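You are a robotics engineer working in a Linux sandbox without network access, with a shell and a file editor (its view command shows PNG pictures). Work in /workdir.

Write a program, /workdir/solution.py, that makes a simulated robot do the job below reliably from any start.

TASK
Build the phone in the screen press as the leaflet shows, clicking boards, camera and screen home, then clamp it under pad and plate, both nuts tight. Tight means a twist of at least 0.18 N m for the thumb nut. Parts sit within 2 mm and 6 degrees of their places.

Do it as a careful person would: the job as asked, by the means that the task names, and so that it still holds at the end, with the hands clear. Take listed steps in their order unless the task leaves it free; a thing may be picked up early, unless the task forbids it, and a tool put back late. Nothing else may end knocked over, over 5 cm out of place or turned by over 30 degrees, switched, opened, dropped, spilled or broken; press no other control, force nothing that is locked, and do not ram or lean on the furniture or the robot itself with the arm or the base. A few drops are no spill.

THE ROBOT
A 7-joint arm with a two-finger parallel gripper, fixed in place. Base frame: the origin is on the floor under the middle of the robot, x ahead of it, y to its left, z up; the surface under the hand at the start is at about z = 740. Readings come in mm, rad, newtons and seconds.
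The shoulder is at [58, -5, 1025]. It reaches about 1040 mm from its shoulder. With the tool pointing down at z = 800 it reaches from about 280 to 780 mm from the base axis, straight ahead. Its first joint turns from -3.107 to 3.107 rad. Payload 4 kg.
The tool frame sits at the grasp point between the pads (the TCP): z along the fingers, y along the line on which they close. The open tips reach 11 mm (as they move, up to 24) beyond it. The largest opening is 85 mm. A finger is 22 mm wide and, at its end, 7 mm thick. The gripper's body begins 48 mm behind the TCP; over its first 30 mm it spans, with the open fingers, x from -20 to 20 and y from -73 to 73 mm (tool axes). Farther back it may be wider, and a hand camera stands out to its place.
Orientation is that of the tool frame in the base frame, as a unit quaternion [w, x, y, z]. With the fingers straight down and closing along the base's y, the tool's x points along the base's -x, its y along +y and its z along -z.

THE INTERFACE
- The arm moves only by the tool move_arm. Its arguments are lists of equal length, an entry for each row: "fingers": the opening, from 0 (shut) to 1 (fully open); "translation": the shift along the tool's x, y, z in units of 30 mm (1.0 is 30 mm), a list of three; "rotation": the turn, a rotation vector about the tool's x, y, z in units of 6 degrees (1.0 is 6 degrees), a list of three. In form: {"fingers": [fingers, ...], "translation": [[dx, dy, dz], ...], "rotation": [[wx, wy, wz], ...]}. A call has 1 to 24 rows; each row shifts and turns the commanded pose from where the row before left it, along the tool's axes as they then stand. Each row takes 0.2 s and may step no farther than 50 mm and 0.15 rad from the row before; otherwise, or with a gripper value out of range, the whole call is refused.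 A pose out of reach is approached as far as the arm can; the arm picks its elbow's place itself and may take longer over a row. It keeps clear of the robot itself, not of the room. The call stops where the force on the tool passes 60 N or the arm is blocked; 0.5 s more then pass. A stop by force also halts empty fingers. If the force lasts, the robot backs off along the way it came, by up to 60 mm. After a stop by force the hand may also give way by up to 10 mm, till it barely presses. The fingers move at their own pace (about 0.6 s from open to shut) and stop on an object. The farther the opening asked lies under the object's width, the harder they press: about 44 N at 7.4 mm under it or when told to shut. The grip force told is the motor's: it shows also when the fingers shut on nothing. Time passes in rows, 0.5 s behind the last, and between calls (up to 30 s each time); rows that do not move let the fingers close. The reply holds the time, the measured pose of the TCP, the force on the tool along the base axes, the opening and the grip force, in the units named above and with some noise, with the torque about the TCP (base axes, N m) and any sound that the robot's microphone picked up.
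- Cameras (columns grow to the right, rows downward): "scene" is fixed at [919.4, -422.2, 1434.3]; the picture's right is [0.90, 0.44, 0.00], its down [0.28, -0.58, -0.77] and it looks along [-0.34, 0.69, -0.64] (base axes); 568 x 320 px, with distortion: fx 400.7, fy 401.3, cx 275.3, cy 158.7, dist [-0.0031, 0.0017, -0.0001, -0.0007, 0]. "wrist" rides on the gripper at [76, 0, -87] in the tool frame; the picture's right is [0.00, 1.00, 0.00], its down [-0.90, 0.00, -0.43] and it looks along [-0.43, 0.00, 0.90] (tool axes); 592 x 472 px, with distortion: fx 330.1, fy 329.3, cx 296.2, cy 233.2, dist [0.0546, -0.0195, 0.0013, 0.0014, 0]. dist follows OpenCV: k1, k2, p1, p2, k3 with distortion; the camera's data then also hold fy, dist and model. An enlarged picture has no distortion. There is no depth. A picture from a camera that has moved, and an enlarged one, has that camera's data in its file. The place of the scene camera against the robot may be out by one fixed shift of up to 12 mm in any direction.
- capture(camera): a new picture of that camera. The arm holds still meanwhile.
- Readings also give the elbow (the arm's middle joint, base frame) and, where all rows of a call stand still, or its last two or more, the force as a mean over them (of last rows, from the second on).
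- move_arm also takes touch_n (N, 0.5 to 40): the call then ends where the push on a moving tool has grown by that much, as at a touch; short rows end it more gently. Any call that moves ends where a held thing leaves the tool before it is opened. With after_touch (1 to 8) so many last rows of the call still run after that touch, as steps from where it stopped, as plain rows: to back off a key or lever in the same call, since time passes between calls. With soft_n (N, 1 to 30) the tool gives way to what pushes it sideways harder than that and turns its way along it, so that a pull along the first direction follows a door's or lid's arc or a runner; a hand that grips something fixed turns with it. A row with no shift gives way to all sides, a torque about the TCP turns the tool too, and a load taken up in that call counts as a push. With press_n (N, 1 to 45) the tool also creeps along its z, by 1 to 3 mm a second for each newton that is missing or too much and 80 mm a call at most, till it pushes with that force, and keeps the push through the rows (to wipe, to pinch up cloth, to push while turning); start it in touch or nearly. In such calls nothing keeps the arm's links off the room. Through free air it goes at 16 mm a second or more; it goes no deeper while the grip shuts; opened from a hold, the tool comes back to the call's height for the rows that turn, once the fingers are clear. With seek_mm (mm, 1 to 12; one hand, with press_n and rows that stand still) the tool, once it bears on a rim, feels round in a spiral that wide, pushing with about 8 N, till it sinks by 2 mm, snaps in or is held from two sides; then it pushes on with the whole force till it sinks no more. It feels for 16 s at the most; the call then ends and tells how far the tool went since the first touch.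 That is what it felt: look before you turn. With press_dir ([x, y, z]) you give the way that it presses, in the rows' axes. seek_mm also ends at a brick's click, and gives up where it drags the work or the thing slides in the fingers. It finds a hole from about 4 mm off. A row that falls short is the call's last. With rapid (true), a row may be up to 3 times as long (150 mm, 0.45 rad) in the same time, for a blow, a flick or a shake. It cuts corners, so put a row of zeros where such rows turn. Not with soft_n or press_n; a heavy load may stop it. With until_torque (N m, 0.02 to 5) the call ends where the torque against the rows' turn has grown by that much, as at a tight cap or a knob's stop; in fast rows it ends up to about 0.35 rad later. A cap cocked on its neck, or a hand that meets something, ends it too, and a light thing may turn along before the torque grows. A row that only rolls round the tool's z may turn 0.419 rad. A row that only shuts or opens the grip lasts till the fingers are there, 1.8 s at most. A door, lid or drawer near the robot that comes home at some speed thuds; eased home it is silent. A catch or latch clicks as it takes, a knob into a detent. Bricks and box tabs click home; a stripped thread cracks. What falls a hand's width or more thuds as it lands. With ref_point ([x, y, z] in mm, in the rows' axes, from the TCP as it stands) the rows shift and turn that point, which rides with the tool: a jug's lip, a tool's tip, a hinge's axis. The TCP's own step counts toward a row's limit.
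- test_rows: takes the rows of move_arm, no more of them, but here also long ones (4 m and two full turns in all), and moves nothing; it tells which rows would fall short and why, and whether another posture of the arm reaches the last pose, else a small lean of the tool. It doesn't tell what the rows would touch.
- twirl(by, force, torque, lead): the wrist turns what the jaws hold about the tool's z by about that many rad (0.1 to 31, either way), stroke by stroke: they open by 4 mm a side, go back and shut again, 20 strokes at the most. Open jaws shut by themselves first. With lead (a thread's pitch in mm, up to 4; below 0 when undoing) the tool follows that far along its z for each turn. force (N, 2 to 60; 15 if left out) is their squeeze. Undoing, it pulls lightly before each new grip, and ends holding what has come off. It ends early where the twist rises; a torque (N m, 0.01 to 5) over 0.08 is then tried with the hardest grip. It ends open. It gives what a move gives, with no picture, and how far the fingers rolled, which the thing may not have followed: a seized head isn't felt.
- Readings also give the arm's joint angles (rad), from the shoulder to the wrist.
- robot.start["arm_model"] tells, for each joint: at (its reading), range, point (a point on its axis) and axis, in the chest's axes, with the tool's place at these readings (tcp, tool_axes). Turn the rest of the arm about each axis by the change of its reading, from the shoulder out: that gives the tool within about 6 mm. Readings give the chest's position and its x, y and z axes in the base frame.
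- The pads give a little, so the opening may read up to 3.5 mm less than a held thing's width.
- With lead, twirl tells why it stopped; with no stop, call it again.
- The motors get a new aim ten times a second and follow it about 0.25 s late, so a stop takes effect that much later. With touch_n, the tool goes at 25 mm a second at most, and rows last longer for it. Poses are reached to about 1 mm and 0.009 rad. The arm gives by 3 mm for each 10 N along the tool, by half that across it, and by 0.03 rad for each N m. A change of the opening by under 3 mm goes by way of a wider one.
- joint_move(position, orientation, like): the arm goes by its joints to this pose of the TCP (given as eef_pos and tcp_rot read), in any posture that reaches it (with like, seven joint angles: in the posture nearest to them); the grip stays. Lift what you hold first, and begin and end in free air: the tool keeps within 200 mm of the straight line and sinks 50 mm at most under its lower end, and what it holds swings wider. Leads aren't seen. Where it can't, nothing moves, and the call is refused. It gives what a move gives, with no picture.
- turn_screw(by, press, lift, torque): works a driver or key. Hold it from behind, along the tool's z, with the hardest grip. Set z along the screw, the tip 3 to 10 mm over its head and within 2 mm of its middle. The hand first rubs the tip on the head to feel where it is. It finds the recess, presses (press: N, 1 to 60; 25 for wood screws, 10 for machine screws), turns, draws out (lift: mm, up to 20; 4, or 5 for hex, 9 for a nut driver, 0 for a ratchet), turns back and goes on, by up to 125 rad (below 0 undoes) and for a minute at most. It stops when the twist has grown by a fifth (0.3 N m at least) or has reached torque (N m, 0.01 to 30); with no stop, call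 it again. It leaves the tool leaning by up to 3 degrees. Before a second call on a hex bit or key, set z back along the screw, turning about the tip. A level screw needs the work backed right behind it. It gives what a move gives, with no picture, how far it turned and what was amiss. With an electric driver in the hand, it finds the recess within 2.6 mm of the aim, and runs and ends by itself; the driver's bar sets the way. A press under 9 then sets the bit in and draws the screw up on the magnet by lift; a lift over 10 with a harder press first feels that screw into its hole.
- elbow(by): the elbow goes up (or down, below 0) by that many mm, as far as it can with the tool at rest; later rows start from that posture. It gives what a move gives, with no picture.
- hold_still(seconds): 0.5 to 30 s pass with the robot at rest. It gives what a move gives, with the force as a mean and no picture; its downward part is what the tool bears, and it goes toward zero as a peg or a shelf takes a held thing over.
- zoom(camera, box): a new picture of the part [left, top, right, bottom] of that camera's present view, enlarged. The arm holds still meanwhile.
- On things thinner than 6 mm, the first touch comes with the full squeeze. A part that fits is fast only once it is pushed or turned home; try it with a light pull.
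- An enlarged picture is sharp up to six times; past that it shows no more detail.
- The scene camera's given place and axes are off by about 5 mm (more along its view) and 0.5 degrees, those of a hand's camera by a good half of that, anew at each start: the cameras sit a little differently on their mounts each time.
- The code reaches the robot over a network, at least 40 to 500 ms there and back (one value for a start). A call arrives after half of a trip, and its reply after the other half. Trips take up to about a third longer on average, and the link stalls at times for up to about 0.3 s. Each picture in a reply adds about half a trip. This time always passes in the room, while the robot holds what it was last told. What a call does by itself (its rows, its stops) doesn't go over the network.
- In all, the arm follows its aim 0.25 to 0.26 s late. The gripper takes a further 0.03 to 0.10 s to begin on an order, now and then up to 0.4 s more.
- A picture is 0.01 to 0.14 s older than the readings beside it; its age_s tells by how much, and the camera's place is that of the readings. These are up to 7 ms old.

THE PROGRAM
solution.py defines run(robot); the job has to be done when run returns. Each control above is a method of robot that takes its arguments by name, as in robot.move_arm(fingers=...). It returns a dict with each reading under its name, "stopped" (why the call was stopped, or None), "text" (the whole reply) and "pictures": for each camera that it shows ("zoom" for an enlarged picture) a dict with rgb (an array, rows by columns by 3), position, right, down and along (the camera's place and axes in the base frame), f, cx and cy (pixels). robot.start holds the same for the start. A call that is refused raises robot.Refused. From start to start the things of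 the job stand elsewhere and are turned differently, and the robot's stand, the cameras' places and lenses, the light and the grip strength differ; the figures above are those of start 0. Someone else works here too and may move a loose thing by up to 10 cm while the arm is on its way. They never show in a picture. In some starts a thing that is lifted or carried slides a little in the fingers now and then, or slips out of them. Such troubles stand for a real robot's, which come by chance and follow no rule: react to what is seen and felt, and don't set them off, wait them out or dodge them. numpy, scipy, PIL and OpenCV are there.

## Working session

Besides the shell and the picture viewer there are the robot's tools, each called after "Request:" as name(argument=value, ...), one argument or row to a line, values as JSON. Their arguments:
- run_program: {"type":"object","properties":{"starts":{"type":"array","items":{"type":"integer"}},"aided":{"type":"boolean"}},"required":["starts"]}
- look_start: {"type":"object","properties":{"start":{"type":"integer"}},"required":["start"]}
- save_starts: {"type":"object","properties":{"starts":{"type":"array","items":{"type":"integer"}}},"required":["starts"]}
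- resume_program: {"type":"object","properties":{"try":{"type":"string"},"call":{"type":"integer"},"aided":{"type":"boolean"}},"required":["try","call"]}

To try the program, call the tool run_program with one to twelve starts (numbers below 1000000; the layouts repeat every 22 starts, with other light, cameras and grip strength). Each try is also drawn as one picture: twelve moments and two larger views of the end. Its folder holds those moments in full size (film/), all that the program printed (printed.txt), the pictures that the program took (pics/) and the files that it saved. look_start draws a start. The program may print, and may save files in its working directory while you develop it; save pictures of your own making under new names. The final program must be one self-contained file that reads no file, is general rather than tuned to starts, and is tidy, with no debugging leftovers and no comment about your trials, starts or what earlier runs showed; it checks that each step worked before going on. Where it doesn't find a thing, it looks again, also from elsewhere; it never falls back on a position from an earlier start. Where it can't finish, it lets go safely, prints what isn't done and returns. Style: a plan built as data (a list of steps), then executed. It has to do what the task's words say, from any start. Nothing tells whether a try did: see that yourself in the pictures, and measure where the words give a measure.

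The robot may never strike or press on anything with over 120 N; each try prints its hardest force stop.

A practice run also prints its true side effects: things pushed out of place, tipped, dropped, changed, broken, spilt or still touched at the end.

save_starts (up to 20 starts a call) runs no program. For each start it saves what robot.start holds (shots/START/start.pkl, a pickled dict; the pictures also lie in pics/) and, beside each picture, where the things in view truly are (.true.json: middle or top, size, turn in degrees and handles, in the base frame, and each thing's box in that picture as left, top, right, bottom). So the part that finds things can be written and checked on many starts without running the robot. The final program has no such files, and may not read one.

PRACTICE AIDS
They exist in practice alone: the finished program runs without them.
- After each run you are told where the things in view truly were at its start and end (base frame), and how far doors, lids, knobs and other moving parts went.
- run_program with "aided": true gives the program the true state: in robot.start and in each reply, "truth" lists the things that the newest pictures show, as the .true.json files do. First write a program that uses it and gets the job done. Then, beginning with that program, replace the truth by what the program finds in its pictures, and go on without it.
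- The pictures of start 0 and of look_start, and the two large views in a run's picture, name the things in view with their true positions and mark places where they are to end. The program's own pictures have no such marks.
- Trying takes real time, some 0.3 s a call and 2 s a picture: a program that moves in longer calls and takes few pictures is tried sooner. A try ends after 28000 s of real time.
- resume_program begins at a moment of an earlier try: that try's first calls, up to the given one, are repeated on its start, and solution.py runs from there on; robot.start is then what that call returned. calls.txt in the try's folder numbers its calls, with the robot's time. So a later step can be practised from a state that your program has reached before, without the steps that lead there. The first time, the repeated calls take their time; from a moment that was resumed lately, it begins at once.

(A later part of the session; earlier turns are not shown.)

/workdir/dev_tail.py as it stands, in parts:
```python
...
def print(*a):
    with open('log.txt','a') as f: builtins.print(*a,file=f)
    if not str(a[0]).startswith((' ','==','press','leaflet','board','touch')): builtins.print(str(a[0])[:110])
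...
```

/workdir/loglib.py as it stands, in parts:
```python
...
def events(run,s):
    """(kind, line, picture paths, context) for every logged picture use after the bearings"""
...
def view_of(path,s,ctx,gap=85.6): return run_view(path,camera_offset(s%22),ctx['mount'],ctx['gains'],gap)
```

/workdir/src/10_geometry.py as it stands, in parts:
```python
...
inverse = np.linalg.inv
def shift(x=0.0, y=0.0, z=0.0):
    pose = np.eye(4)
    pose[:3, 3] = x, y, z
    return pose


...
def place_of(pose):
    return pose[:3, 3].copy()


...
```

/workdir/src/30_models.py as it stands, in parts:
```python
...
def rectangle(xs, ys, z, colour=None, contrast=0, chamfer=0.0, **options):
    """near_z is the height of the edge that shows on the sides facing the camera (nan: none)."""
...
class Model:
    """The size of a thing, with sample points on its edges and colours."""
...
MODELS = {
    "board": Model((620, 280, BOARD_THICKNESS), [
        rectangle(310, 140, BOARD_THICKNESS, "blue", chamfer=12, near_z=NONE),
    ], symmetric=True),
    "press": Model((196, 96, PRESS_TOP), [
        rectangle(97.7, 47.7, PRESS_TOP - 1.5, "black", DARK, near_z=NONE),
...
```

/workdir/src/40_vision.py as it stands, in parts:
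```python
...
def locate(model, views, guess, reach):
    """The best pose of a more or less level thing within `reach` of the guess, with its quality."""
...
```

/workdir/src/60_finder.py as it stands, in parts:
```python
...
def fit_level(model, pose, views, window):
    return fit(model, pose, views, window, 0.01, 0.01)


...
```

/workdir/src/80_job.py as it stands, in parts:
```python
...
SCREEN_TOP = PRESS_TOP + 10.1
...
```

```bash
cd /workdir; cat > t_pad3.py <<'E'
from loglib import *
old=MODELS['pad']
new={'old':old,'bottom':Model((118,52,8),[rectangle(59,26,8,'yellow',near_z=0)],symmetric=True),
 'both':Model((118,52,8),[rectangle(59,26,8,'yellow',near_z=z) for z in (0,None)],symmetric=True),
 'top':Model((118,52,8),[rectangle(59,26,8,'yellow')],symmetric=True)}
for s in range(132,142):
  for kind,t,P,c in events('032',s):
    if kind=='check' and t.startswith('check pad') and 'pad' in c['step']:
        V=[view_of(p,s,c) for p in c['review']]; p0=c['press']@shift(z=SCREEN_TOP); out=''
        for n,m in new.items():
            p,q=fit_level(m,p0,V,2.5); p2,q2=locate(m,V,p0,10)
            out+=f' | {n} {place_of(inverse(p0)@p)[:2].round(1)} q{q:.2f} {place_of(inverse(p0)@p2).round(1)} {q2:.2f}'
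        print(s,t[10:],out)
E
./py t_pad3.py | sed 's/  */ /g'
```

```text
132 q 0.87 [2.05 0.42] | old [2.1 0.4] q0.86 [ 2.1 0.3 -0.2] 0.94 | bottom [2.1 0.3] q0.84 [ 2.1 0.2 -0.3] 0.91 | both [2.1 0.3] q0.80 [ 2.2 0.2 -0.3] 0.88 | top [2.2 0.3] q0.77 [2.3 0.9 0.6] 0.67
132 q 0.83 [-1.16 0.61] | old [-1.2 0.6] q0.83 [-1.1 0.5 -0.3] 0.92 | bottom [-1. 0.5] q0.80 [-1. 0.4 -0.3] 0.88 | both [-1.1 0.5] q0.75 [-1. 0.8 0. ] 0.61 | top [-1.1 0.5] q0.72 [-0.5 0.9 0.1] 0.66
133 q 0.79 [-0. 0.57] | old [-0. 0.5] q0.79 [-0.2 0.6 0.2] 0.85 | bottom [0.2 0.4] q0.74 [ 0.3 0.3 -0.4] 0.84 | both [0.2 0.4] q0.71 [ 0.3 0.3 -0.4] 0.82 | top [0. 0.4] q0.69 [0.5 0.9 0.3] 0.71
134 q 0.78 [-0.09 0.09] | old [-0.1 0.1] q0.78 [-0. -0.1 -0.4] 0.96 | bottom [-0.1 -0.1] q0.74 [-0. -0.3 -0.6] 0.92 | both [-0.1 -0.1] q0.72 [-0. -0.2 -0.5] 0.88 | top [-0.1 -0. ] q0.70 [-0.1 0.3 -0.2] 0.66
135 q 0.84 [-0.04 0.18] | old [-0. 0.2] q0.84 [-0.1 0.3 0.2] 0.86 | bottom [-0. 0.3] q0.65 [0.1 0.4 0.2] 0.68 | both [-0. 0.2] q0.65 [-0.1 0.3 0.2] 0.68 | top [-0. 0.2] q0.65 [1. 1.1 0.2] 0.54
136 q 0.82 [-0.29 -0.62] | old [0.3 0.6] q0.82 [0.2 0.7 0.3] 0.86 | bottom [0.3 0.5] q0.79 [0.4 0.6 0.2] 0.83 | both [0.3 0.5] q0.75 [ 0.4 0.4 -0.4] 0.83 | top [0.3 0.5] q0.71 [0.3 0.6 0.2] 0.74
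137 q 0.56 [-1.01 0.15] | old [-1.1 0.1] q0.56 [-0.7 0. -0.3] 0.75 | bottom [-1.2 -0.1] q0.64 [-0.8 -0.1 -0.3] 0.70 | both [-1.3 -0. ] q0.61 [-0.7 0.4 0.1] 0.51 | top [-1.4 -0. ] q0.60 [-0.7 0.6 0.5] 0.58
138 q 0.85 [0.05 0.5 ] | old [0.1 0.5] q0.85 [0.7 0.6 0.1] 0.89 | bottom [0.7 0.3] q0.70 [ 0.7 0.1 -0.6] 0.91 | both [0.8 0.3] q0.72 [ 0.8 0.2 -0.6] 0.92 | top [0.1 0.3] q0.70 [0.8 0.8 0.2] 0.81
139 q 0.37 [-0.79 -0.11] | old [-0.8 -0.1] q0.37 [-9.1 -0.5 -0.7] 0.89 | bottom [-0.5 -0.2] q0.29 [-8.9 -0.7 -0.7] 0.84 | both [-0.7 -0.3] q0.29 [-9. -0.6 -0.7] 0.86 | top [-0.8 -0.3] q0.29 [-9. -0.6 -0.7] 0.90
140 q 0.72 [-2.6 0.22] | old [-2.6 0.2] q0.72 [-2.5 0. -0.5] 0.92 | bottom [-2.5 0.1] q0.68 [-2.5 -0. -0.5] 0.85 | both [-2.6 0.1] q0.65 [-2.5 -0. -0.5] 0.83 | top [-1.7 0.1] q0.72 [-1.9 0.7 0.4] 0.65
140 q 0.73 [0.07 0.16] | old [0.1 0.2] q0.73 [ 0.4 -0. -0.4] 0.91 | bottom [0.3 0. ] q0.78 [ 0.4 -0.1 -0.5] 0.90 | both [0.3 0. ] q0.72 [ 0.5 -0.1 -0.5] 0.86 | top [0.2 0. ] q0.67 [0.4 0.6 0.4] 0.73
141 q 0.78 [0.03 0.37] | old [-0.1 0.4] q0.76 [-0.3 0.3 -0.2] 0.90 | bottom [-0.2 0.2] q0.74 [-0.3 0.1 -0.4] 0.85 | both [-0.2 0.2] q0.73 [-0.2 0.1 -0.4] 0.82 | top [0.1 0.2] q0.70 [-0.3 0.7 0.2] 0.69
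```

```bash
cd /workdir && ls && cat src/80_job.py
```

```text
base_explore.py
benchlib.py
build.sh
cal0.py
cases.pkl
corr0.npy
dev_base.py
dev_collect.py
dev_exp.py
dev_survey.py
dev_tail.py
droplib.py
e1.py
e2.py
e_a.py
e_b.py
e_c.py
ed.py
fits.pkl
h1.txt
h2.txt
harness.py
lay.py
loglib.py
montage.py
o1.py
o2.py
o3.py
o4.py
offl.py
offlib.py
pics
py
runs
shots
show.sh
solution.py
src
src_v1
src_v2
src_v3
src_v4
src_v5
src_v6
start0
sum.sh
t1.py
t10.py
t11.py
t12.py
t13.py
t14.py
t15.py
t2.py
t3.py
t4.py
t5.py
t6.py
t7.py
t8.py
t9.py
t_abs.py
t_abs2.py
t_back.py
t_bad.py
t_cal.py
t_cam.py
t_case.py
t_dbg.py
t_drop.py
t_fake.py
t_far.py
t_fp.py
t_g2.py
t_g3.py
t_gauge.py
t_gauge2.py
t_h.py
t_ident.py
t_loc.py
t_look.py
t_mv.py
t_nut2.py
t_nut3.py
t_pad.py
t_pad2.py
t_pad3.py
t_pics.py
t_push.py
t_show.py
t_side.py
t_solid.py
t_true.py
t_van.py
v
x_cam.py
x_drop.py
x_flip.py
x_off.py
x_pop.py
x_stress.py
x_stress2.py
x_tight.py
# ------------------------------------------------------------------ the plan

@dataclass(frozen=True)
class Step:
    """One step of the leaflet.

    `place` is where the thing belongs on the thing named by `on`, `period` the
    turn after which it fits there again, `depths` how far down its sides it may
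    be gripped, `start` the height from which it is lowered by feel, and `pushes`
    the spots on it that are then pushed.
    """
    action: str
    thing: str = None
    on: str = "housing"
    place: tuple = None
    period: int = 360
    depths: tuple = (3.1,)
    start: float = 4.5
    slack: float = 1.85
    pushes: tuple = ((0, 0, PART_HEIGHT),)
    clicks: bool = False
    tries: int = 10

    def __str__(self):
        return self.action.replace("_", " ") + (f" ({self.thing})" if self.thing else "")


SCREEN_TOP = PRESS_TOP + 10.1
PLATE_TOP = SCREEN_TOP + 16
NUT_ON_STUD = STUD_TOP - 1.6
NUT_OPENING = 38.0
TIGHT, MOST_TWIST = 0.21, 0.5
IN_PLACE = 1.3
PUSHES = (8, 18, 30)

PLAN = [
    Step("get_bearings"),
    Step("seat", "housing", "press", (0, 0, PRESS_TOP), depths=(3.6,), start=6, slack=1.0, pushes=((-8, 0, FLOOR),)),
    Step("seat", "main board", place=(41.85, -8.15, FLOOR), clicks=True),
    Step("seat", "camera", place=(51.4, 20.4, FLOOR), clicks=True),
    Step("seat", "card reader", place=(32.65, 20.4, FLOOR)),
    Step("seat", "charging board", place=(-49.75, 1.85, FLOOR), clicks=True),
    Step("seat", "motor", place=(-49.75, 21.1, FLOOR)),
    Step("seat", "speaker", place=(-49.75, -19.45, FLOOR)),
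    Step("seat", "battery", place=(-8.05, 0, FLOOR)),
    Step("seat", "screen", place=(0, 0, RIM_TOP), depths=(4.2, 3.4), pushes=((-40, 0, 4.8), (40, 0, 4.8)), clicks=True),
    Step("seat", "pad", "press", (0, 0, SCREEN_TOP), period=180, depths=(5.5, 4.5), slack=1.5, pushes=()),
    Step("seat", "plate", "press", (0, 0, SCREEN_TOP + 8), depths=(6,), start=18, slack=1.5, pushes=()),
    Step("run_down", "nut 1", "press", (-STUD_X, 0, NUT_ON_STUD), period=30, start=4, slack=0.8),
    Step("run_down", "nut 2", "press", (STUD_X, 0, NUT_ON_STUD), period=30, start=4, slack=0.8),
    Step("tighten", tries=3),
    Step("check_clips", tries=2),
]

# The order of the first looks: what may lie on top of other things comes before them.
THINGS = ["battery", "main board", "housing", "screen", "plate", "charging board", "camera", "card reader",
          "motor", "speaker", "pad", "nut 1", "nut 2"]


class Job:
    """Carries out the steps, and raises Trouble for one that did not work."""

    def __init__(self, robot):
        self.arm, self.bench = Arm(robot), Bench(THINGS)
        self.eyes = Eyes(robot, self.arm, self.bench)
        self.finder = Finder(robot, self.arm, self.bench, self.eyes)
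        self.hands = Hands(self.arm, self.bench, self.eyes)
        self.things = self.bench.things
        self.done = set()
        self.clicked = set()

    def get_bearings(self, step):
        self.finder.get_bearings()

    def places(self, step):
        """The poses in which the thing is in its place."""
        return [self.things[step.on].pose @ shift(*step.place) @ turn(Z, angle) for angle in range(0, 360, step.period)]

    def nearest_place(self, step, pose):
        return min(self.places(step), key=lambda place: angle_between(place, pose))

    def near_place(self, step, pose, across, upright):
        miss = difference(self.nearest_place(step, pose), pose)
        return np.linalg.norm(miss[:2]) < across and abs(miss[2]) < upright and abs(math.degrees(miss[5])) < 3 * across

    def direct_way(self, step):
        """The best grip that both picks the thing up and puts it in place: grip, pose and lack of finger room."""
        thing, hands = self.things[step.thing], self.hands
        if not thing.face_up:
            return None
        if isinstance(thing.model, Nut):
            grips = [nut_grip(thing.model, angle, 0) for angle in range(0, 360, 30)] if thing.grounded else []
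        elif step.on == "press":
            grips = flat_grips(thing.model, step.depths, (0, 15, -15)) if tilt_of(thing.pose) < 12 else []
        else:
            grips = flat_grips(thing.model, step.depths) if thing.grounded else []
        relief, ways = self.bench.relief(thing), []
        for grip in [grip for grip in grips if hands.can_pick(thing, grip, relief)][:12]:
            for place in self.places(step):
                lack = max(-hands.room(grip, place, relief, grip.width + 5), 0)
                if lack < 3.2:
                    wrist = abs(self.arm.posture(grip.tool(place))[6])
                    ways.append((grip.cost + 3 * lack + angle_between(thing.pose, place) / 200 + wrist / 4,
                                 grip, place, lack))
        return min(ways, key=lambda way: way[0])[1:] if ways else None

    def move_one(self, things):
        """Put aside the first of the things that can be moved; tells whether there was one or it had gone already."""
        for thing in things:
            before = thing.middle
            if self.finder.search(thing):
                if np.linalg.norm(thing.middle - before) > 15:
                    return True
                if self.hands.move_aside(thing):
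                    self.finder.find(thing)
                    return True
        return False

    def choose_way(self, step):
        """Clear the press and free the thing, one move at a time, until there is a direct way into its place."""
        bench, thing = self.bench, self.things[step.thing]
        for _ in range(10):
            awkward = next((other for other in bench.near(bench.press, -3) if other is not thing), thing)
            if not self.move_one(bench.pile_on(awkward)):
                if awkward is thing and (way := self.direct_way(step)):
                    return way
                neighbours = [one for other in bench.near(awkward, 30) for one in (*bench.pile_on(other), other)]
                if not self.move_one(dict.fromkeys([awkward, *neighbours])):
                    self.hands.shove(awkward)
                    self.finder.find(awkward)
            self.finder.find(thing)
        raise Trouble(f"the {thing.name} does not come to lie in a way that suits")

    def fetch(self, step):
        """Pick the thing up and hold it over its place; gives that place and the lack of finger room there."""
        thing = self.things[step.thing]
        grip, place, lack = self.choose_way(step)
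        self.hands.pick(thing, grip)
        self.hands.bring(place, step.start + 4.5)
        self.hands.gauge()
        base = self.things[step.on]
        view = self.eyes.snap(outline_of(base.model, base.pose))
        view = view.without([thing] + [other for other in self.bench.higher(base, base.pose) if other.fitted])
        pose, quality = fit_level(base.model, base.pose, [view], 2.5)
        note('   base', base.name, 'q', quality, difference(base.pose, pose)[[0, 1, 5]] * (1, 1, 57), 'lack', lack)
        if base is self.bench.press and quality < 0.12:
            raise Trouble("the press is no longer where it was seen")
        if base is not self.bench.press and quality > 0.4:
            place, base.pose = pose @ inverse(base.pose) @ place, pose
        return place, lack

    def undo(self, step):
        """Mark a step as one that has to be done again."""
        thing = self.things[step.thing]
        thing.fitted = False
        self.clicked.discard(thing)
        self.done.discard(step)

    def push_home(self, step, force):
        """Push on the thing in its place; tells whether it is all the way down."""
        place = self.nearest_place(step, self.things[step.thing].pose)
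        heights = [self.hands.push(place @ shift(*spot), force) for spot in step.pushes]
        if any(abs(height) > 2.0 for height in heights):
            self.undo(step)
            raise Trouble(f"the {step.thing} does not lie flat in its place")
        return all(height < FLUSH for height in heights)

    def seat(self, step):
        """Lay the thing in its place and push it home."""
        thing, arm = self.things[step.thing], self.arm
        snaps = arm.snaps
        try:
            if thing not in self.clicked:
                self.finder.find(thing)
                if not (thing.face_up and self.near_place(step, thing.pose, IN_PLACE, 1.0)):
                    place, lack = self.fetch(step)
                    if self.hands.lower(place, step.start, max(step.slack, 0.6 + lack)) and not step.pushes:
                        self.hands.align(place)
                    self.hands.let_go()
            if not any(self.push_home(step, force) and (not step.clicks or arm.snaps > snaps or thing in self.clicked)
                       for force in PUSHES):
                if step.clicks and thing.model.symmetric and arm.snaps == snaps and thing not in self.clicked:
                    thing.pose = thing.pose @ turn(Z, 180)
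                    raise Trouble(f"the {thing.name} does not click, so it may be the wrong way round")
                raise Trouble(f"the {thing.name} does not go home")
        finally:
            if step.clicks and arm.snaps > snaps:
                self.clicked.add(thing)
        thing.pose, thing.fitted = self.nearest_place(step, thing.pose), True
        self.check_assembly(step)
        self.reclip()

    def unclipped(self):
        """Whether a part that clicked home was heard to come loose again."""
        return self.arm.snaps - self.arm.pops < len(self.clicked)

    def reclip(self):
        """Push on the parts that have clicked and still lie open, as long as one of them is loose."""
        for force, step in itertools.product(PUSHES, reversed(PLAN)):
            thing = self.things.get(step.thing)
            if self.unclipped() and thing in self.clicked and not self.bench.lying_on(thing):
                self.push_home(step, force)

    def still_in_place(self, step, views):
        thing = self.things[step.thing]
        on_top = [other for other in self.bench.lying_on(thing) if other.fitted]
        if any(other.model.radius > 0.8 * thing.model.radius for other in on_top):
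            return True
        pose, quality = fit_level(thing.model, thing.pose, [view.without(on_top) for view in views], 2.5)
        note('   check', thing.name, 'q', quality, (inverse(self.nearest_place(step, pose)) @ pose)[:2, 3]) if step not in self.done or quality < 0.3 else None
        if quality > 0.22 and self.near_place(step, pose, IN_PLACE, 1.0):
            thing.pose = pose
            return True
        return bool(on_top) or (thing in self.clicked and not self.unclipped()) or any(
            self.finder.adopt(thing, [self.finder.observe(thing, pose, 5, aside)]) and thing.face_up
            and self.near_place(step, thing.pose, IN_PLACE, 1.5)
            for aside in (0, 60))

    def check_assembly(self, latest):
        """Look at all that shows in the press; a step whose thing is out of place has to be done again."""
        views = self.finder.review()
        for step in PLAN:
            if step.action == "seat" and (step in self.done or step is latest) and not self.still_in_place(step, views):
                self.undo(step)
        if not self.things[latest.thing].fitted:
            raise Trouble(f"the {latest.thing} is not in its place")

    def height_on_stud(self, step):
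        """How high the nut is seen above the plate."""
        nut, press = self.things[step.thing], self.bench.press
        views = self.eyes.look(nut.middle, 24)
        starts = [press.pose @ shift(step.place[0], 0, z) for z in np.arange(PLATE_TOP, STUD_TOP + 1, 2)]
        pose, quality = true_way_up(nut.model, views, *best_of(fit(nut.model, start, views, 1.5, 5, 3) for start in starts))
        x, y, z = carry(inverse(press.pose), place_of(pose))
        note('   nut on stud q', quality, np.array([x, y, z - PLATE_TOP]), tilt_of(pose), against_truth(nut, pose))
        if quality < SURE or math.hypot(x - step.place[0], y) > 3 or tilt_of(pose) > 8:
            raise Trouble(f"the {nut.name} is not on its stud")
        nut.pose = level_pose(place_of(pose), yaw_of(press.pose))
        return z - PLATE_TOP

    def reach_for(self, nut, yaw):
        """Set the open fingers round a nut that is on its stud."""
        arm, tool = self.arm, nut_grip(nut.model, yaw, 0).tool(nut.pose)
        arm.set_gap(NUT_OPENING)
        arm.travel(shift(z=14) @ tool, self.bench.relief(), headroom=4)
        if arm.line(tool, touch_n=5)["stopped"]:
            raise Trouble(f"the fingers met something beside the {nut.name}")
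        arm.settle(tool)

    def spin_down(self, nut, depth):
        """Turn the nut that much farther down its thread, or until it resists."""
        if not self.hands.held:
            self.reach_for(nut, -90)
        self.hands.held = self.hands.grip = None
        if self.arm.twirl(2 * math.pi * depth / THREAD_PITCH):
            nut.pose = shift(z=-depth) @ nut.pose
        self.arm.set_gap(NUT_OPENING)
        self.arm.rise(20)

    def run_down(self, step):
        """Start the nut on its stud and turn it down, but not yet onto the plate."""
        nut, press = self.things[step.thing], self.bench.press
        self.finder.find(nut)
        miss = place_of(nut.pose) - carry(press.pose, step.place)
        if np.linalg.norm(flat(miss)) > 4 or miss[2] > -1.0 or tilt_of(nut.pose) > 15:
            place, _ = self.fetch(step)
            if not self.hands.lower(place, step.start, step.slack):
                raise Trouble(f"the {nut.name} does not settle on its stud")
            nut.pose = level_pose(place_of(self.hands.lie()), yaw_of(press.pose))
            self.spin_down(nut, 2.5)
        for _ in range(4):
            height = self.height_on_stud(step)
            if height < 2.7:
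                nut.fitted = True
                return
            self.spin_down(nut, height - 1.9)
        raise Trouble(f"the {nut.name} does not go down its stud")

    def feel_nuts(self, nuts):
        """How high the nuts are above the plate, by touch."""
        for nut in nuts:
            nut.pose = shift(z=self.hands.feel_height(nut.pose @ shift(z=nut.model.size[2]))) @ nut.pose
        heights = [nut.pose[2, 3] - self.bench.press.pose[2, 3] - PLATE_TOP for nut in nuts]
        note('   nut heights', np.array(heights))
        return heights

    def level_nuts(self, nuts):
        """Bring both nuts to one height, just clear of the plate, so that they will not tilt it."""
        for _ in range(4):
            heights = self.feel_nuts(nuts)
            level = np.clip(min(heights), 0.0, 0.2)
            if max(heights) < level + 0.25:
                return
            for nut, height in zip(nuts, heights):
                if height > level + 0.1:
                    self.spin_down(nut, height - level)

    def wring(self, nut):
        """Turn the nut a little with the hardest grip; gives the greatest twist and whether the nut held fast."""
        arm = self.arm
        self.reach_for(nut, -45)
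        arm.set_gap(0)
        if abs(arm.gap - nut.model.size[0]) > 3.5:
            raise Trouble(f"the {nut.name} is not between the fingers")
        twist, forced = arm.wring(MOST_TWIST)
        arm.set_gap(NUT_OPENING)
        arm.rise(20)
        return twist, twist > MOST_TWIST or forced > 0.9

    def tighten(self, step):
        """Tighten the nuts by turns, until each has withstood a tight twist three times since it last turned."""
        nuts = [self.things[other.thing] for other in PLAN if other.action == "run_down"]
        self.finder.review()
        self.level_nuts(nuts)
        held = dict.fromkeys(nuts, 0)
        for _ in range(18):
            for nut in [nut for nut in nuts if held[nut] < 3]:
                twist, fast = self.wring(nut)
                held[nut] = held[nut] + (twist > TIGHT) if fast else 0
                if fast:
                    self.finder.review()
        if min(held.values()) < 3 or max(self.feel_nuts(nuts)) > 0.5:
            raise Trouble("the nuts do not come tight on the plate")

    def check_clips(self, step):
        """Push on the plate if a clip has let go under it."""
        if self.unclipped():
            self.hands.push(self.bench.press.pose @ shift(z=PLATE_TOP), max(PUSHES))
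        if self.unclipped():
            raise Trouble("a part has come unclipped under the plate")

    def free_hand(self):
        """Put down what is still held, and rise clear."""
        arm, hands = self.arm, self.hands
        thing = hands.held
        arm.aim = arm.pose
        if hands.holds():
            arm.rise(6)
            rest = hands.resting_place(thing, hands.grip, self.bench.free_spots(thing), self.bench.relief(thing))
            if rest is None:
                arm.touch_down(80)
                hands.let_go()
            else:
                hands.set_down(rest)
        elif arm.grip > 5 and arm.gap > 3:
            arm.touch_down(80)
            arm.set_gap(arm.gap + 10)
        if hands.held:
            ground = self.bench.relief(thing).heights(thing.middle[None])[0]
            thing.pose, thing.tumbled = level_pose((*thing.middle[:2], ground), yaw_of(thing.pose)), True
            hands.held = hands.grip = None
        arm.rise(15)

    @staticmethod
    def attempt(title, action, *arguments):
        """Tells whether the action went through."""
        try:
            action(*arguments)
        except Exception as error:
            print(f"{title}: {error}")
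            note(traceback.format_exc()[-350:]) if not isinstance(error, Trouble) else None
            return False
        return True

    def recover(self):
        """After a mishap: get the hand free, look for what it held, and see whether the press still stands where it did."""
        thing = self.hands.held
        any(self.attempt("letting go", self.free_hand) for _ in range(3))
        if thing:
            self.attempt("looking round", self.finder.find, thing)
        if PLAN[0] in self.done:
            self.attempt("looking at the press", self.finder.review)

    def withdraw(self):
        self.free_hand()
        if self.bench.leaflet is not None:
            self.arm.open_clear(self.bench.relief())
            self.arm.travel(self.bench.board @ shift(0, -90, 230) @ pointing_down(-90), self.bench.relief())


def run(robot):
    job = Job(robot)
    tries = {step: step.tries for step in PLAN}
    while (step := next((step for step in PLAN if step not in job.done), None)) and tries[step]:
        tries[step] -= 1
        note('==', step, clock())
        if job.attempt(step, getattr(job, step.action), step):
            job.done.add(step)
        else:
            job.recover()
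    job.attempt("withdrawing", job.withdraw)
    left = [str(step) for step in PLAN if step not in job.done]
    print("Not done: " + ", ".join(left) if left else "The phone is built and clamped.")
```

```bash
cd /workdir && cat src/70_hands.py
```

```text
# --------------------------------------------------------------------- hands

SQUEEZE = 5.5
SPREAD = 8.0
FLUSH = 0.62
FINGERHOLDS = sorted(itertools.product((0, 5, -5, 9, -9), (0, 5, -5)), key=np.linalg.norm)


@dataclass
class Grip:
    """A way to hold a thing: its pose in the tool frame and its width between the pads.

    `rest` is the way up in which it is set down when it is only being moved. With
    `play`, the thing may prove that much wider; `skew` is the angle by which the
    closing fingers swing it round first, and `graze` how far the fingertips may
    bear on what is beside it.
    """
    hold: np.ndarray
    width: float
    rest: np.ndarray
    cost: float = 0.0
    play: float = 0.0
    skew: float = 0.0
    graze: float = 0.0

    def tool(self, pose):
        return pose @ inverse(self.hold)

    def swung(self, pose):
        pivot = carry(self.tool(pose), Z * tip_depth(self.width))
        return shift(*pivot) @ turn(Z, self.skew) @ shift(*-pivot) @ pose

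    def skewed(self, skew):
        angle = math.radians(abs(skew))
        return replace(self, skew=skew, play=self.width * (1 / math.cos(angle) - 1) + 2 * PAD_HALF_WIDTH * math.tan(angle))

    @property
    def opening(self):
        return min(self.width + self.play + SPREAD, FULL_GAP)


POKE = Grip(shift(z=tip_depth(0)) @ FLIP, 0, np.eye(4))


def flat_grips(model, depths, leans=(0,)):
    """Grips across a flat thing, with the fingertips that far down its sides, the best first."""
    grips = []
    for quarter, lean, (rank, depth) in itertools.product(range(4), leans, enumerate(depths)):
        length, width = model.size[quarter % 2], model.size[(quarter + 1) % 2]
        angle = math.radians(lean)
        low_corner = PAD_HALF_WIDTH * math.cos(angle) * np.clip(lean / 25, -0.8, 0.8)
        height = model.size[2] - depth + PAD_HALF_WIDTH * abs(math.sin(angle))
        shifts = (0, 4.3, -4.3) if length < 30 else length * np.array([0, 0.15, -0.15, 0.3, -0.3])
        for along in shifts if width + SPREAD < FULL_GAP else ():
            tool = (shift(z=height) @ pointing_down(90 * quarter) @ shift(x=along + low_corner) @ turn(Y, lean)
                    @ shift(z=-tip_depth(width)))
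            grips.append(Grip(inverse(tool), width, np.eye(4), rank + abs(lean) / 10 + 6 * abs(along) / length))
    return sorted(grips, key=lambda grip: grip.cost)


def rolling_grips(model):
    """Steeply leaning grips near one end of a flat thing, which set it down on its other end, just past upright."""
    grips = []
    for quarter, (first, last) in itertools.product(range(4), ((50, -43), (-43, 50))):
        length, width = model.size[quarter % 2], model.size[(quarter + 1) % 2]
        corner = np.sign(first) * np.array([5 - length / 2, 0, 0])
        tool = (shift(z=1.4) @ pointing_down(90 * quarter) @ shift(*corner) @ turn(Y, first)
                @ shift(np.sign(first) * PAD_HALF_WIDTH, 0, -tip_depth(width)))
        rest = resting(model, pointing_down(0) @ turn(Y, last) @ inverse(tool))
        hover = max(-carry(rest @ tool, finger_tips(width))[:, 2].min(), 0)
        grips.append(Grip(inverse(tool), width, shift(z=hover) @ rest, hover))
    return sorted(grips, key=lambda grip: grip.cost)


def nut_grip(nut, spin_angle, lean, past=3.5):
    """A grip across the nut's head, with the fingertips `past` its middle."""
    width = nut.size[0]
    tool = shift(z=NUT_WAIST) @ pointing_down(spin_angle) @ turn(Y, lean) @ shift(z=past - tip_depth(width))
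    return Grip(inverse(tool), width, np.eye(4))


def resting(model, pose):
    """That way up, standing on the origin."""
    return shift(*-flat(model.middle(pose))) @ shift(z=-carry(pose, model.hull())[:, 2].min()) @ pose


def righting_grips(nut, pose):
    """Grips of a nut that lies that way, those first that set it down most nearly upright."""
    grips = []
    for spin_angle, lean in itertools.product(range(0, 360, 12), range(-180, 180, 8)):
        grip = nut_grip(nut, spin_angle, lean, 4.5)
        tool = grip.tool(pose)
        slant, sideways = tilt_of(tool @ FLIP), abs(math.degrees(math.asin(tool[2, 1])))
        if slant > 52 or sideways > 26:
            continue
        for last in {float(np.clip(lean, -most + 8, most)) for most in (54, 46, 38)}:
            cost = max(abs(lean - last) - 10, 0) / 5 + (slant + abs(last)) / 30 + sideways / 6
            grips.append(replace(grip, rest=resting(nut, pointing_down(0) @ turn(Y, last) @ grip.hold), cost=cost))
    return sorted(grips, key=lambda grip: grip.cost)


def snatching_grips(nut, pose):
    """Grips that take a nut from any side, just as it lies."""
    grips, hull = [], carry(pose, nut.hull())
    for heading, lean, past, along in itertools.product(range(0, 360, 15), (0, 15, 25, 35, 45), (6, 3, 0), (0, 6, -6)):
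        across = carry(turn(Z, -heading), hull)[:, 1]
        width = np.ptp(across)
        waist = carry(pose, Z * NUT_WAIST)
        off_centre = (across.min() + across.max()) / 2 - carry(turn(Z, -heading), waist)[1]
        tool = (shift(*waist) @ pointing_down(heading) @ shift(y=off_centre) @ turn(Y, lean)
                @ shift(along, 0, past - tip_depth(width)))
        cost = lean / 10 - past / 2 + abs(along) / 3
        grips.append(Grip(inverse(tool) @ pose, nut.size[2], resting(nut, pose), cost, width - nut.size[2]))
    return sorted(grips, key=lambda grip: grip.cost)


def outline_of(model, pose, border=6.0):
    half = model.size[:2] / 2 + border
    return carry(pose, corners((-half[0], half[0]), (-half[1], half[1]), (0, model.size[2])))


class Hands:
    """Picks things up and puts them down."""

    def __init__(self, arm, bench, eyes):
        self.arm, self.bench, self.eyes = arm, bench, eyes
        self.held = self.grip = None

    def room(self, grip, pose, relief, opening):
        """How far the hand stays above everything while it shuts on or lets go of a thing there."""
        tool = grip.tool(pose)
        if not self.arm.reaches(tool):
            return -math.inf
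        hands = [hand_points(gap) for gap in spaced(grip.width, opening, 9)]
        return min(relief.clearance(carry(tool, points), margins + 1.2) for points, margins in hands)

    def can_pick(self, thing, grip, relief):
        return self.room(grip, grip.swung(thing.pose), relief, grip.opening) > 0.3 - grip.graze

    def pick(self, thing, grip):
        arm = self.arm
        if thing.tumbled:
            thing.missed_at += (thing.middle,)
        tool = grip.tool(grip.swung(thing.pose))
        upward = unit(Z - tool[:3, 1] * tool[2, 1])
        arm.set_gap(grip.opening)
        arm.travel(shift(*(12 * upward)) @ tool, self.bench.relief(), headroom=4)
        view = self.eyes.snap(outline_of(thing.model, thing.pose))
        pose, quality = fit_level(thing.model, thing.pose, [view], 2.0)
        note('  pick', thing.name, 'q', quality, 'moved', difference(thing.pose, pose)[:3], 'skew', grip.skew, 'slant', tilt_of(tool @ FLIP), 'cost', grip.cost)
        if quality > 0.2:
            thing.pose, thing.doubted = pose, False
        elif not thing.doubted:
            thing.doubted = True
            raise Trouble(f"the {thing.name} is no longer where it was seen")
        for other in self.bench.pile_on(thing):
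            other.tumbled = True
        tool = grip.tool(grip.swung(thing.pose))
        if arm.line(shift(*(0.8 * upward)) @ tool, touch_n=4)["stopped"]:
            raise Trouble(f"the fingers met something beside the {thing.name}")
        arm.settle(tool, across=0.9, upright=0.3)
        arm.set_gap(grip.width - SQUEEZE)
        change = difference(grip.hold, inverse(arm.pose) @ grip.swung(thing.pose)) * (1, 0, 1, 0, 1, 0)
        self.held, thing.fitted, thing.grounded = thing, False, False
        self.grip = Grip(nudged(grip.hold, change), np.clip(arm.gap, grip.width, grip.width + grip.play), grip.rest)
        note('   closed', arm.gap, arm.grip, change[:3], arm.force)
        self.check_grip()
        if arm.rise(8, touch_n=7)["stopped"] and self.holds():
            self.let_go()
            raise Trouble(f"the {thing.name} is caught on something")
        self.check_grip()
        thing.missed_at = ()

    def holds(self):
        return self.held is not None and abs(self.arm.gap - self.grip.width) < 2.5 and self.arm.grip > 5

    def check_grip(self):
        if not self.holds():
            raise Trouble(f"the {self.held.name} is not in the fingers")
        self.held.pose = self.lie()

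    def lie(self):
        """The present pose of the held thing."""
        return self.arm.pose @ self.grip.hold

    def bring(self, target, height):
        """Carry the held thing to a point above the target."""
        thing = self.held
        try:
            self.arm.travel(shift(z=height) @ self.grip.tool(target), self.bench.relief(thing),
                            carry(self.grip.hold, thing.model.hull()), headroom=4)
        finally:
            thing.pose = self.lie()
        self.check_grip()

    def gauge(self):
        """See how the held thing really sits in the fingers: it may slide along them, but stays midway between them."""
        thing = self.held
        view = self.eyes.snap(outline_of(thing.model, thing.pose, 9))
        tool, results = self.arm.pose, [(self.grip.hold, 0.2)]
        for along, across in itertools.product((0, 2.5, -2.5, 5, -5, 7.5, -7.5), (0, 0.7, -0.7)):
            pose, quality = fit(thing.model, tool @ shift(along, across) @ self.grip.hold, [view], 2.0, 0.2, 2.0)
            slid = difference(self.grip.hold, inverse(tool) @ pose)
            if abs(slid[1]) < 1.3:
                results.append((inverse(tool) @ pose, quality - 0.1 * np.clip(abs(slid[0]) - 1.5, 0, 1)))
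        note('   gauge q', best_of(results)[1], difference(self.grip.hold, best_of(results)[0]) * (1, 1, 1, 57, 57, 57), against_truth(thing, tool @ best_of(results)[0]))
        self.grip.hold = best_of(results)[0]
        thing.pose = self.lie()

    def let_go(self):
        self.held.pose = self.lie()
        self.arm.set_gap(self.grip.width + 5)
        self.held = self.grip = None
        self.arm.back_off(12)

    def can_roll(self, thing, relief):
        return any(self.can_pick(thing, grip, relief) for grip in rolling_grips(thing.model))

    def resting_place(self, thing, grip, spots, relief):
        """A pose on one of the spots in which a thing held that way can be let go and dealt with further, or None."""
        upended = isinstance(thing.model, Nut) or tilt_of(grip.rest) > 45
        to_be_rolled = thing.face_down and not upended
        for spot in spots:
            rests = [spot @ turn(Z, angle) @ grip.rest for angle in range(0, 360, 30 if upended or to_be_rolled else 180)]
            for rest in sorted(rests, key=lambda pose: angle_between(pose, thing.pose)):
                if (self.room(grip, rest, relief, grip.width + 5) > (-1.5 if upended else -0.5)
                        and (not to_be_rolled or self.can_roll(replace(thing, pose=rest), relief))):
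                    return rest
        return None

    def set_down(self, rest):
        self.bring(rest, 9)
        self.arm.touch_down(16)
        self.let_go()

    def relocate(self, thing, grips):
        """Move the thing to a free place with the first grip that will do; tells whether one did."""
        relief, spots = self.bench.relief(thing), self.bench.free_spots(thing)
        for grip in grips:
            if self.can_pick(thing, grip, relief) and (rest := self.resting_place(thing, grip, spots, relief)) is not None:
                note('  aside', thing.name, 'to', desc(inverse(self.bench.board) @ rest))
                self.pick(thing, grip)
                self.set_down(rest)
                thing.put_at += (place_of(rest),)
                return True
        return False

    def tip_over(self, thing, way):
        """Push over a thing that stands on its edge on the board."""
        arm, way = self.arm, unit(flat(way))
        foot = flat(thing.middle) + Z * (self.bench.board[2, 3] + BOARD_THICKNESS)
        height = np.ptp(carry(thing.pose, thing.model.hull())[:, 2])
        arm.rise(height)
        self.hover(level_pose(foot - 20 * way + Z * max(0.6 * height, 8), heading_of(way)), 20)
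        fallen = turn(np.cross(Z, way), 90) @ thing.pose
        thing.pose, thing.tumbled = level_pose(foot + way * (height / 2 + 2), heading_of(fallen[:3, 0])), True
        if not arm.touch_down(20):
            arm.line(shift(*(20 * way)) @ arm.aim, touch_n=5)
        arm.back_off(15)

    def turn_over(self, thing):
        """Bring a flat part that is not face up a quarter or half turn on; tells whether it could be gripped for that."""
        rolled = thing.face_down
        if not self.relocate(thing, rolling_grips(thing.model) if rolled else flat_grips(thing.model, (7, 4))):
            return False
        self.tip_over(thing, thing.pose[:3, 2 if rolled else 1])
        return True

    def slides(self, thing, relief):
        """The shifts that nothing bars the thing from, the short ones first."""
        model, shifts = thing.model, []
        hull = carry(thing.pose, model.hull(max(1.5, model.radius / 12)) * (1 - (3, 3, 0) / model.size))
        least = min(relief.clearance(hull, 0.5), 0) - 0.6
        for angle in yaw_of(self.bench.board) + np.arange(0, 360, 45):
            steps = np.outer((5, 8, 11, 15, 20, 26, 33, 41, 50, 60, 70), carry(turn(Z, angle), X))
            shifts += itertools.takewhile(lambda step: relief.clearance(hull + step, 0.5) > least, steps)
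        return sorted(shifts, key=lambda step: round(np.linalg.norm(step)))

    def drag(self, thing, step, relief):
        """Slide the thing under the shut fingertips; tells whether there was room to set them on it."""
        arm, hull = self.arm, carry(thing.pose, thing.model.hull(2))
        for (x, y), angle in itertools.product(FINGERHOLDS, range(0, 360, 30)):
            spot = level_pose(thing.middle, yaw_of(self.bench.board) + angle) @ shift(x, y)
            points = carry(inverse(spot), hull)
            spot = spot @ shift(z=points[np.all(abs(points[:, :2]) < (13.5, 9.5), axis=1), 2].max())
            if all(self.room(POKE, shift(*part) @ spot, relief, 0) > 0.3 for part in np.linspace(0, step, 6)):
                note('  drag', thing.name, step, (x, y), angle)
                self.touch(spot, 4, quarters=1)
                arm.line(shift(*(step + 3 * unit(step))) @ arm.aim, step=3, rest=1)
                arm.back_off(15)
                thing.pose, thing.tumbled = shift(*step) @ thing.pose, thing.tumbled or not thing.grounded
                return True
        return False

    def drag_free(self, thing, grips):
        """Slide a thing off from what it lies against, to where one of the grips will do; tells whether it could."""
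        relief = self.bench.relief(thing)
        lowest = carry(thing.pose, thing.model.hull())[:, 2].min()
        for step in self.slides(thing, relief):
            fallen = replace(thing, pose=level_pose(flat(thing.middle) + step + Z * lowest, yaw_of(thing.pose)))
            if (relief.clearance(carry(fallen.pose, thing.model.hull(4)), -1) > -2.5
                    and any(self.can_pick(fallen, grip, relief) for grip in grips) and self.drag(thing, step, relief)):
                return True
        return False

    def shove(self, thing):
        """Slide a thing for which there is no grip in some direction, so that it comes to lie differently."""
        relief = self.bench.relief(thing)
        steps = [*self.arm.dice.permutation(self.slides(thing, relief)), *self.arm.dice.permutation(circle(8, 0, 8))]
        if not any(self.drag(thing, step, relief) for step in steps):
            raise Trouble(f"there is no way to get at the {thing.name}")

    def move_aside(self, thing):
        """Put a thing in a free place, level and easy to reach, turning it toward upright if need be."""
        model = thing.model
        if isinstance(model, Nut):
            return self.relocate(thing, righting_grips(model, thing.pose) + snatching_grips(model, thing.pose))
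        depths = (model.size[2] - 1.3, 3.0, 2.5)
        grips = flat_grips(model, depths, (0, 15, -15, 25, -25, 35, 45))
        return ((not thing.face_up and self.turn_over(thing)) or self.relocate(thing, grips)
                or self.drag_free(thing, flat_grips(model, depths[1:2]))
                or self.relocate(thing, [replace(grip, graze=0.9) for grip in flat_grips(model, (2.1,))])
                or self.relocate(thing, (grip.skewed(skew) for skew in (12, -12, 22, -22, 32, -32) for grip in grips)))

    def lower(self, target, start, slack):
        """Lower the held thing onto the target, feeling round for its seat; tells whether it got there."""
        arm = self.arm
        tool = self.grip.tool(target)
        arm.settle(shift(z=start) @ tool, across=0.25, upright=0.8)
        self.check_grip()
        arm.touch_down(start + 3)
        note('   down', carry(inverse(target), place_of(self.lie())), 'slack', slack, arm.force)
        for radius in (1.1, 1.8):
            if self.lie()[2, 3] - target[2, 3] < slack:
                break
            middle = shift(z=arm.pose[2, 3] - 2 - tool[2, 3]) @ tool
            ring = [shift(*carry(turn(Z, angle), radius * X)) @ middle for angle in range(0, 420, 30)]
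            arm.follow([middle, *ring, middle])
            note('   ring', carry(inverse(target), place_of(self.lie())), arm.force)
        return self.lie()[2, 3] - target[2, 3] < slack

    def align(self, target):
        """Lift the held thing just clear of what it was lowered on, and bring it exactly over the target."""
        height = self.lie()[2, 3] - target[2, 3] + 0.7
        self.arm.settle(shift(z=height) @ self.grip.tool(target), across=0.25)
        note('   align', carry(inverse(target), place_of(self.lie())), self.arm.force)

    def hover(self, spot, height, quarters=4):
        """Bring the tips of the shut fingers that high above a spot, in the handiest of so many quarter turns."""
        arm = self.arm
        arm.set_gap(0)
        tools = [shift(*(place_of(spot) + Z * tip_depth(0))) @ pointing_down(yaw_of(spot) + 90 * k) for k in range(quarters)]
        tool = min(tools, key=lambda pose: angle_between(pose, arm.aim) + 999 * (not arm.reaches(pose)))
        arm.travel(shift(z=height) @ tool, self.bench.relief(), headroom=3)

    def touch(self, spot, force, quarters=4):
        """Set the shut fingers on a spot with that force; gives the force reading in free air."""
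        arm = self.arm
        self.hover(spot, 7, quarters)
        rest_force = arm.rest_force()
        if not arm.touch_down(15):
            raise Trouble("the fingers felt nothing where they were to push")
        arm.bear(force, rest_force)
        return rest_force

    def feel_height(self, spot):
        """How far above a spot the surface is."""
        heights = []
        for _ in range(2):
            self.touch(spot, 3)
            heights.append(self.arm.tip()[2] - spot[2, 3])
            self.arm.back_off(8)
        return float(np.mean(heights))

    def push(self, spot, force):
        """Push on a spot, rubbing if it stands proud; gives how far above it the fingers came to rest."""
        arm = self.arm
        rest_force = self.touch(spot, 3)
        note('   touch', arm.tip() - place_of(spot), arm.force, arm.snaps)
        if arm.tip()[2] - spot[2, 3] > FLUSH:
            middle = arm.aim
            for way in (X, Y):
                arm.follow([shift(*(spot[:3, :3] @ way * reach)) @ middle for reach in (1, 2, 3, 1, -1, -3, -1, 0)])
                note('   rub', arm.tip() - place_of(spot), arm.force, arm.snaps)
        arm.bear(force, rest_force)
        height = arm.tip()[2] - spot[2, 3]
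        note('   push', arm.tip() - place_of(spot), arm.force, arm.snaps)
        arm.back_off(8)
        return height
```

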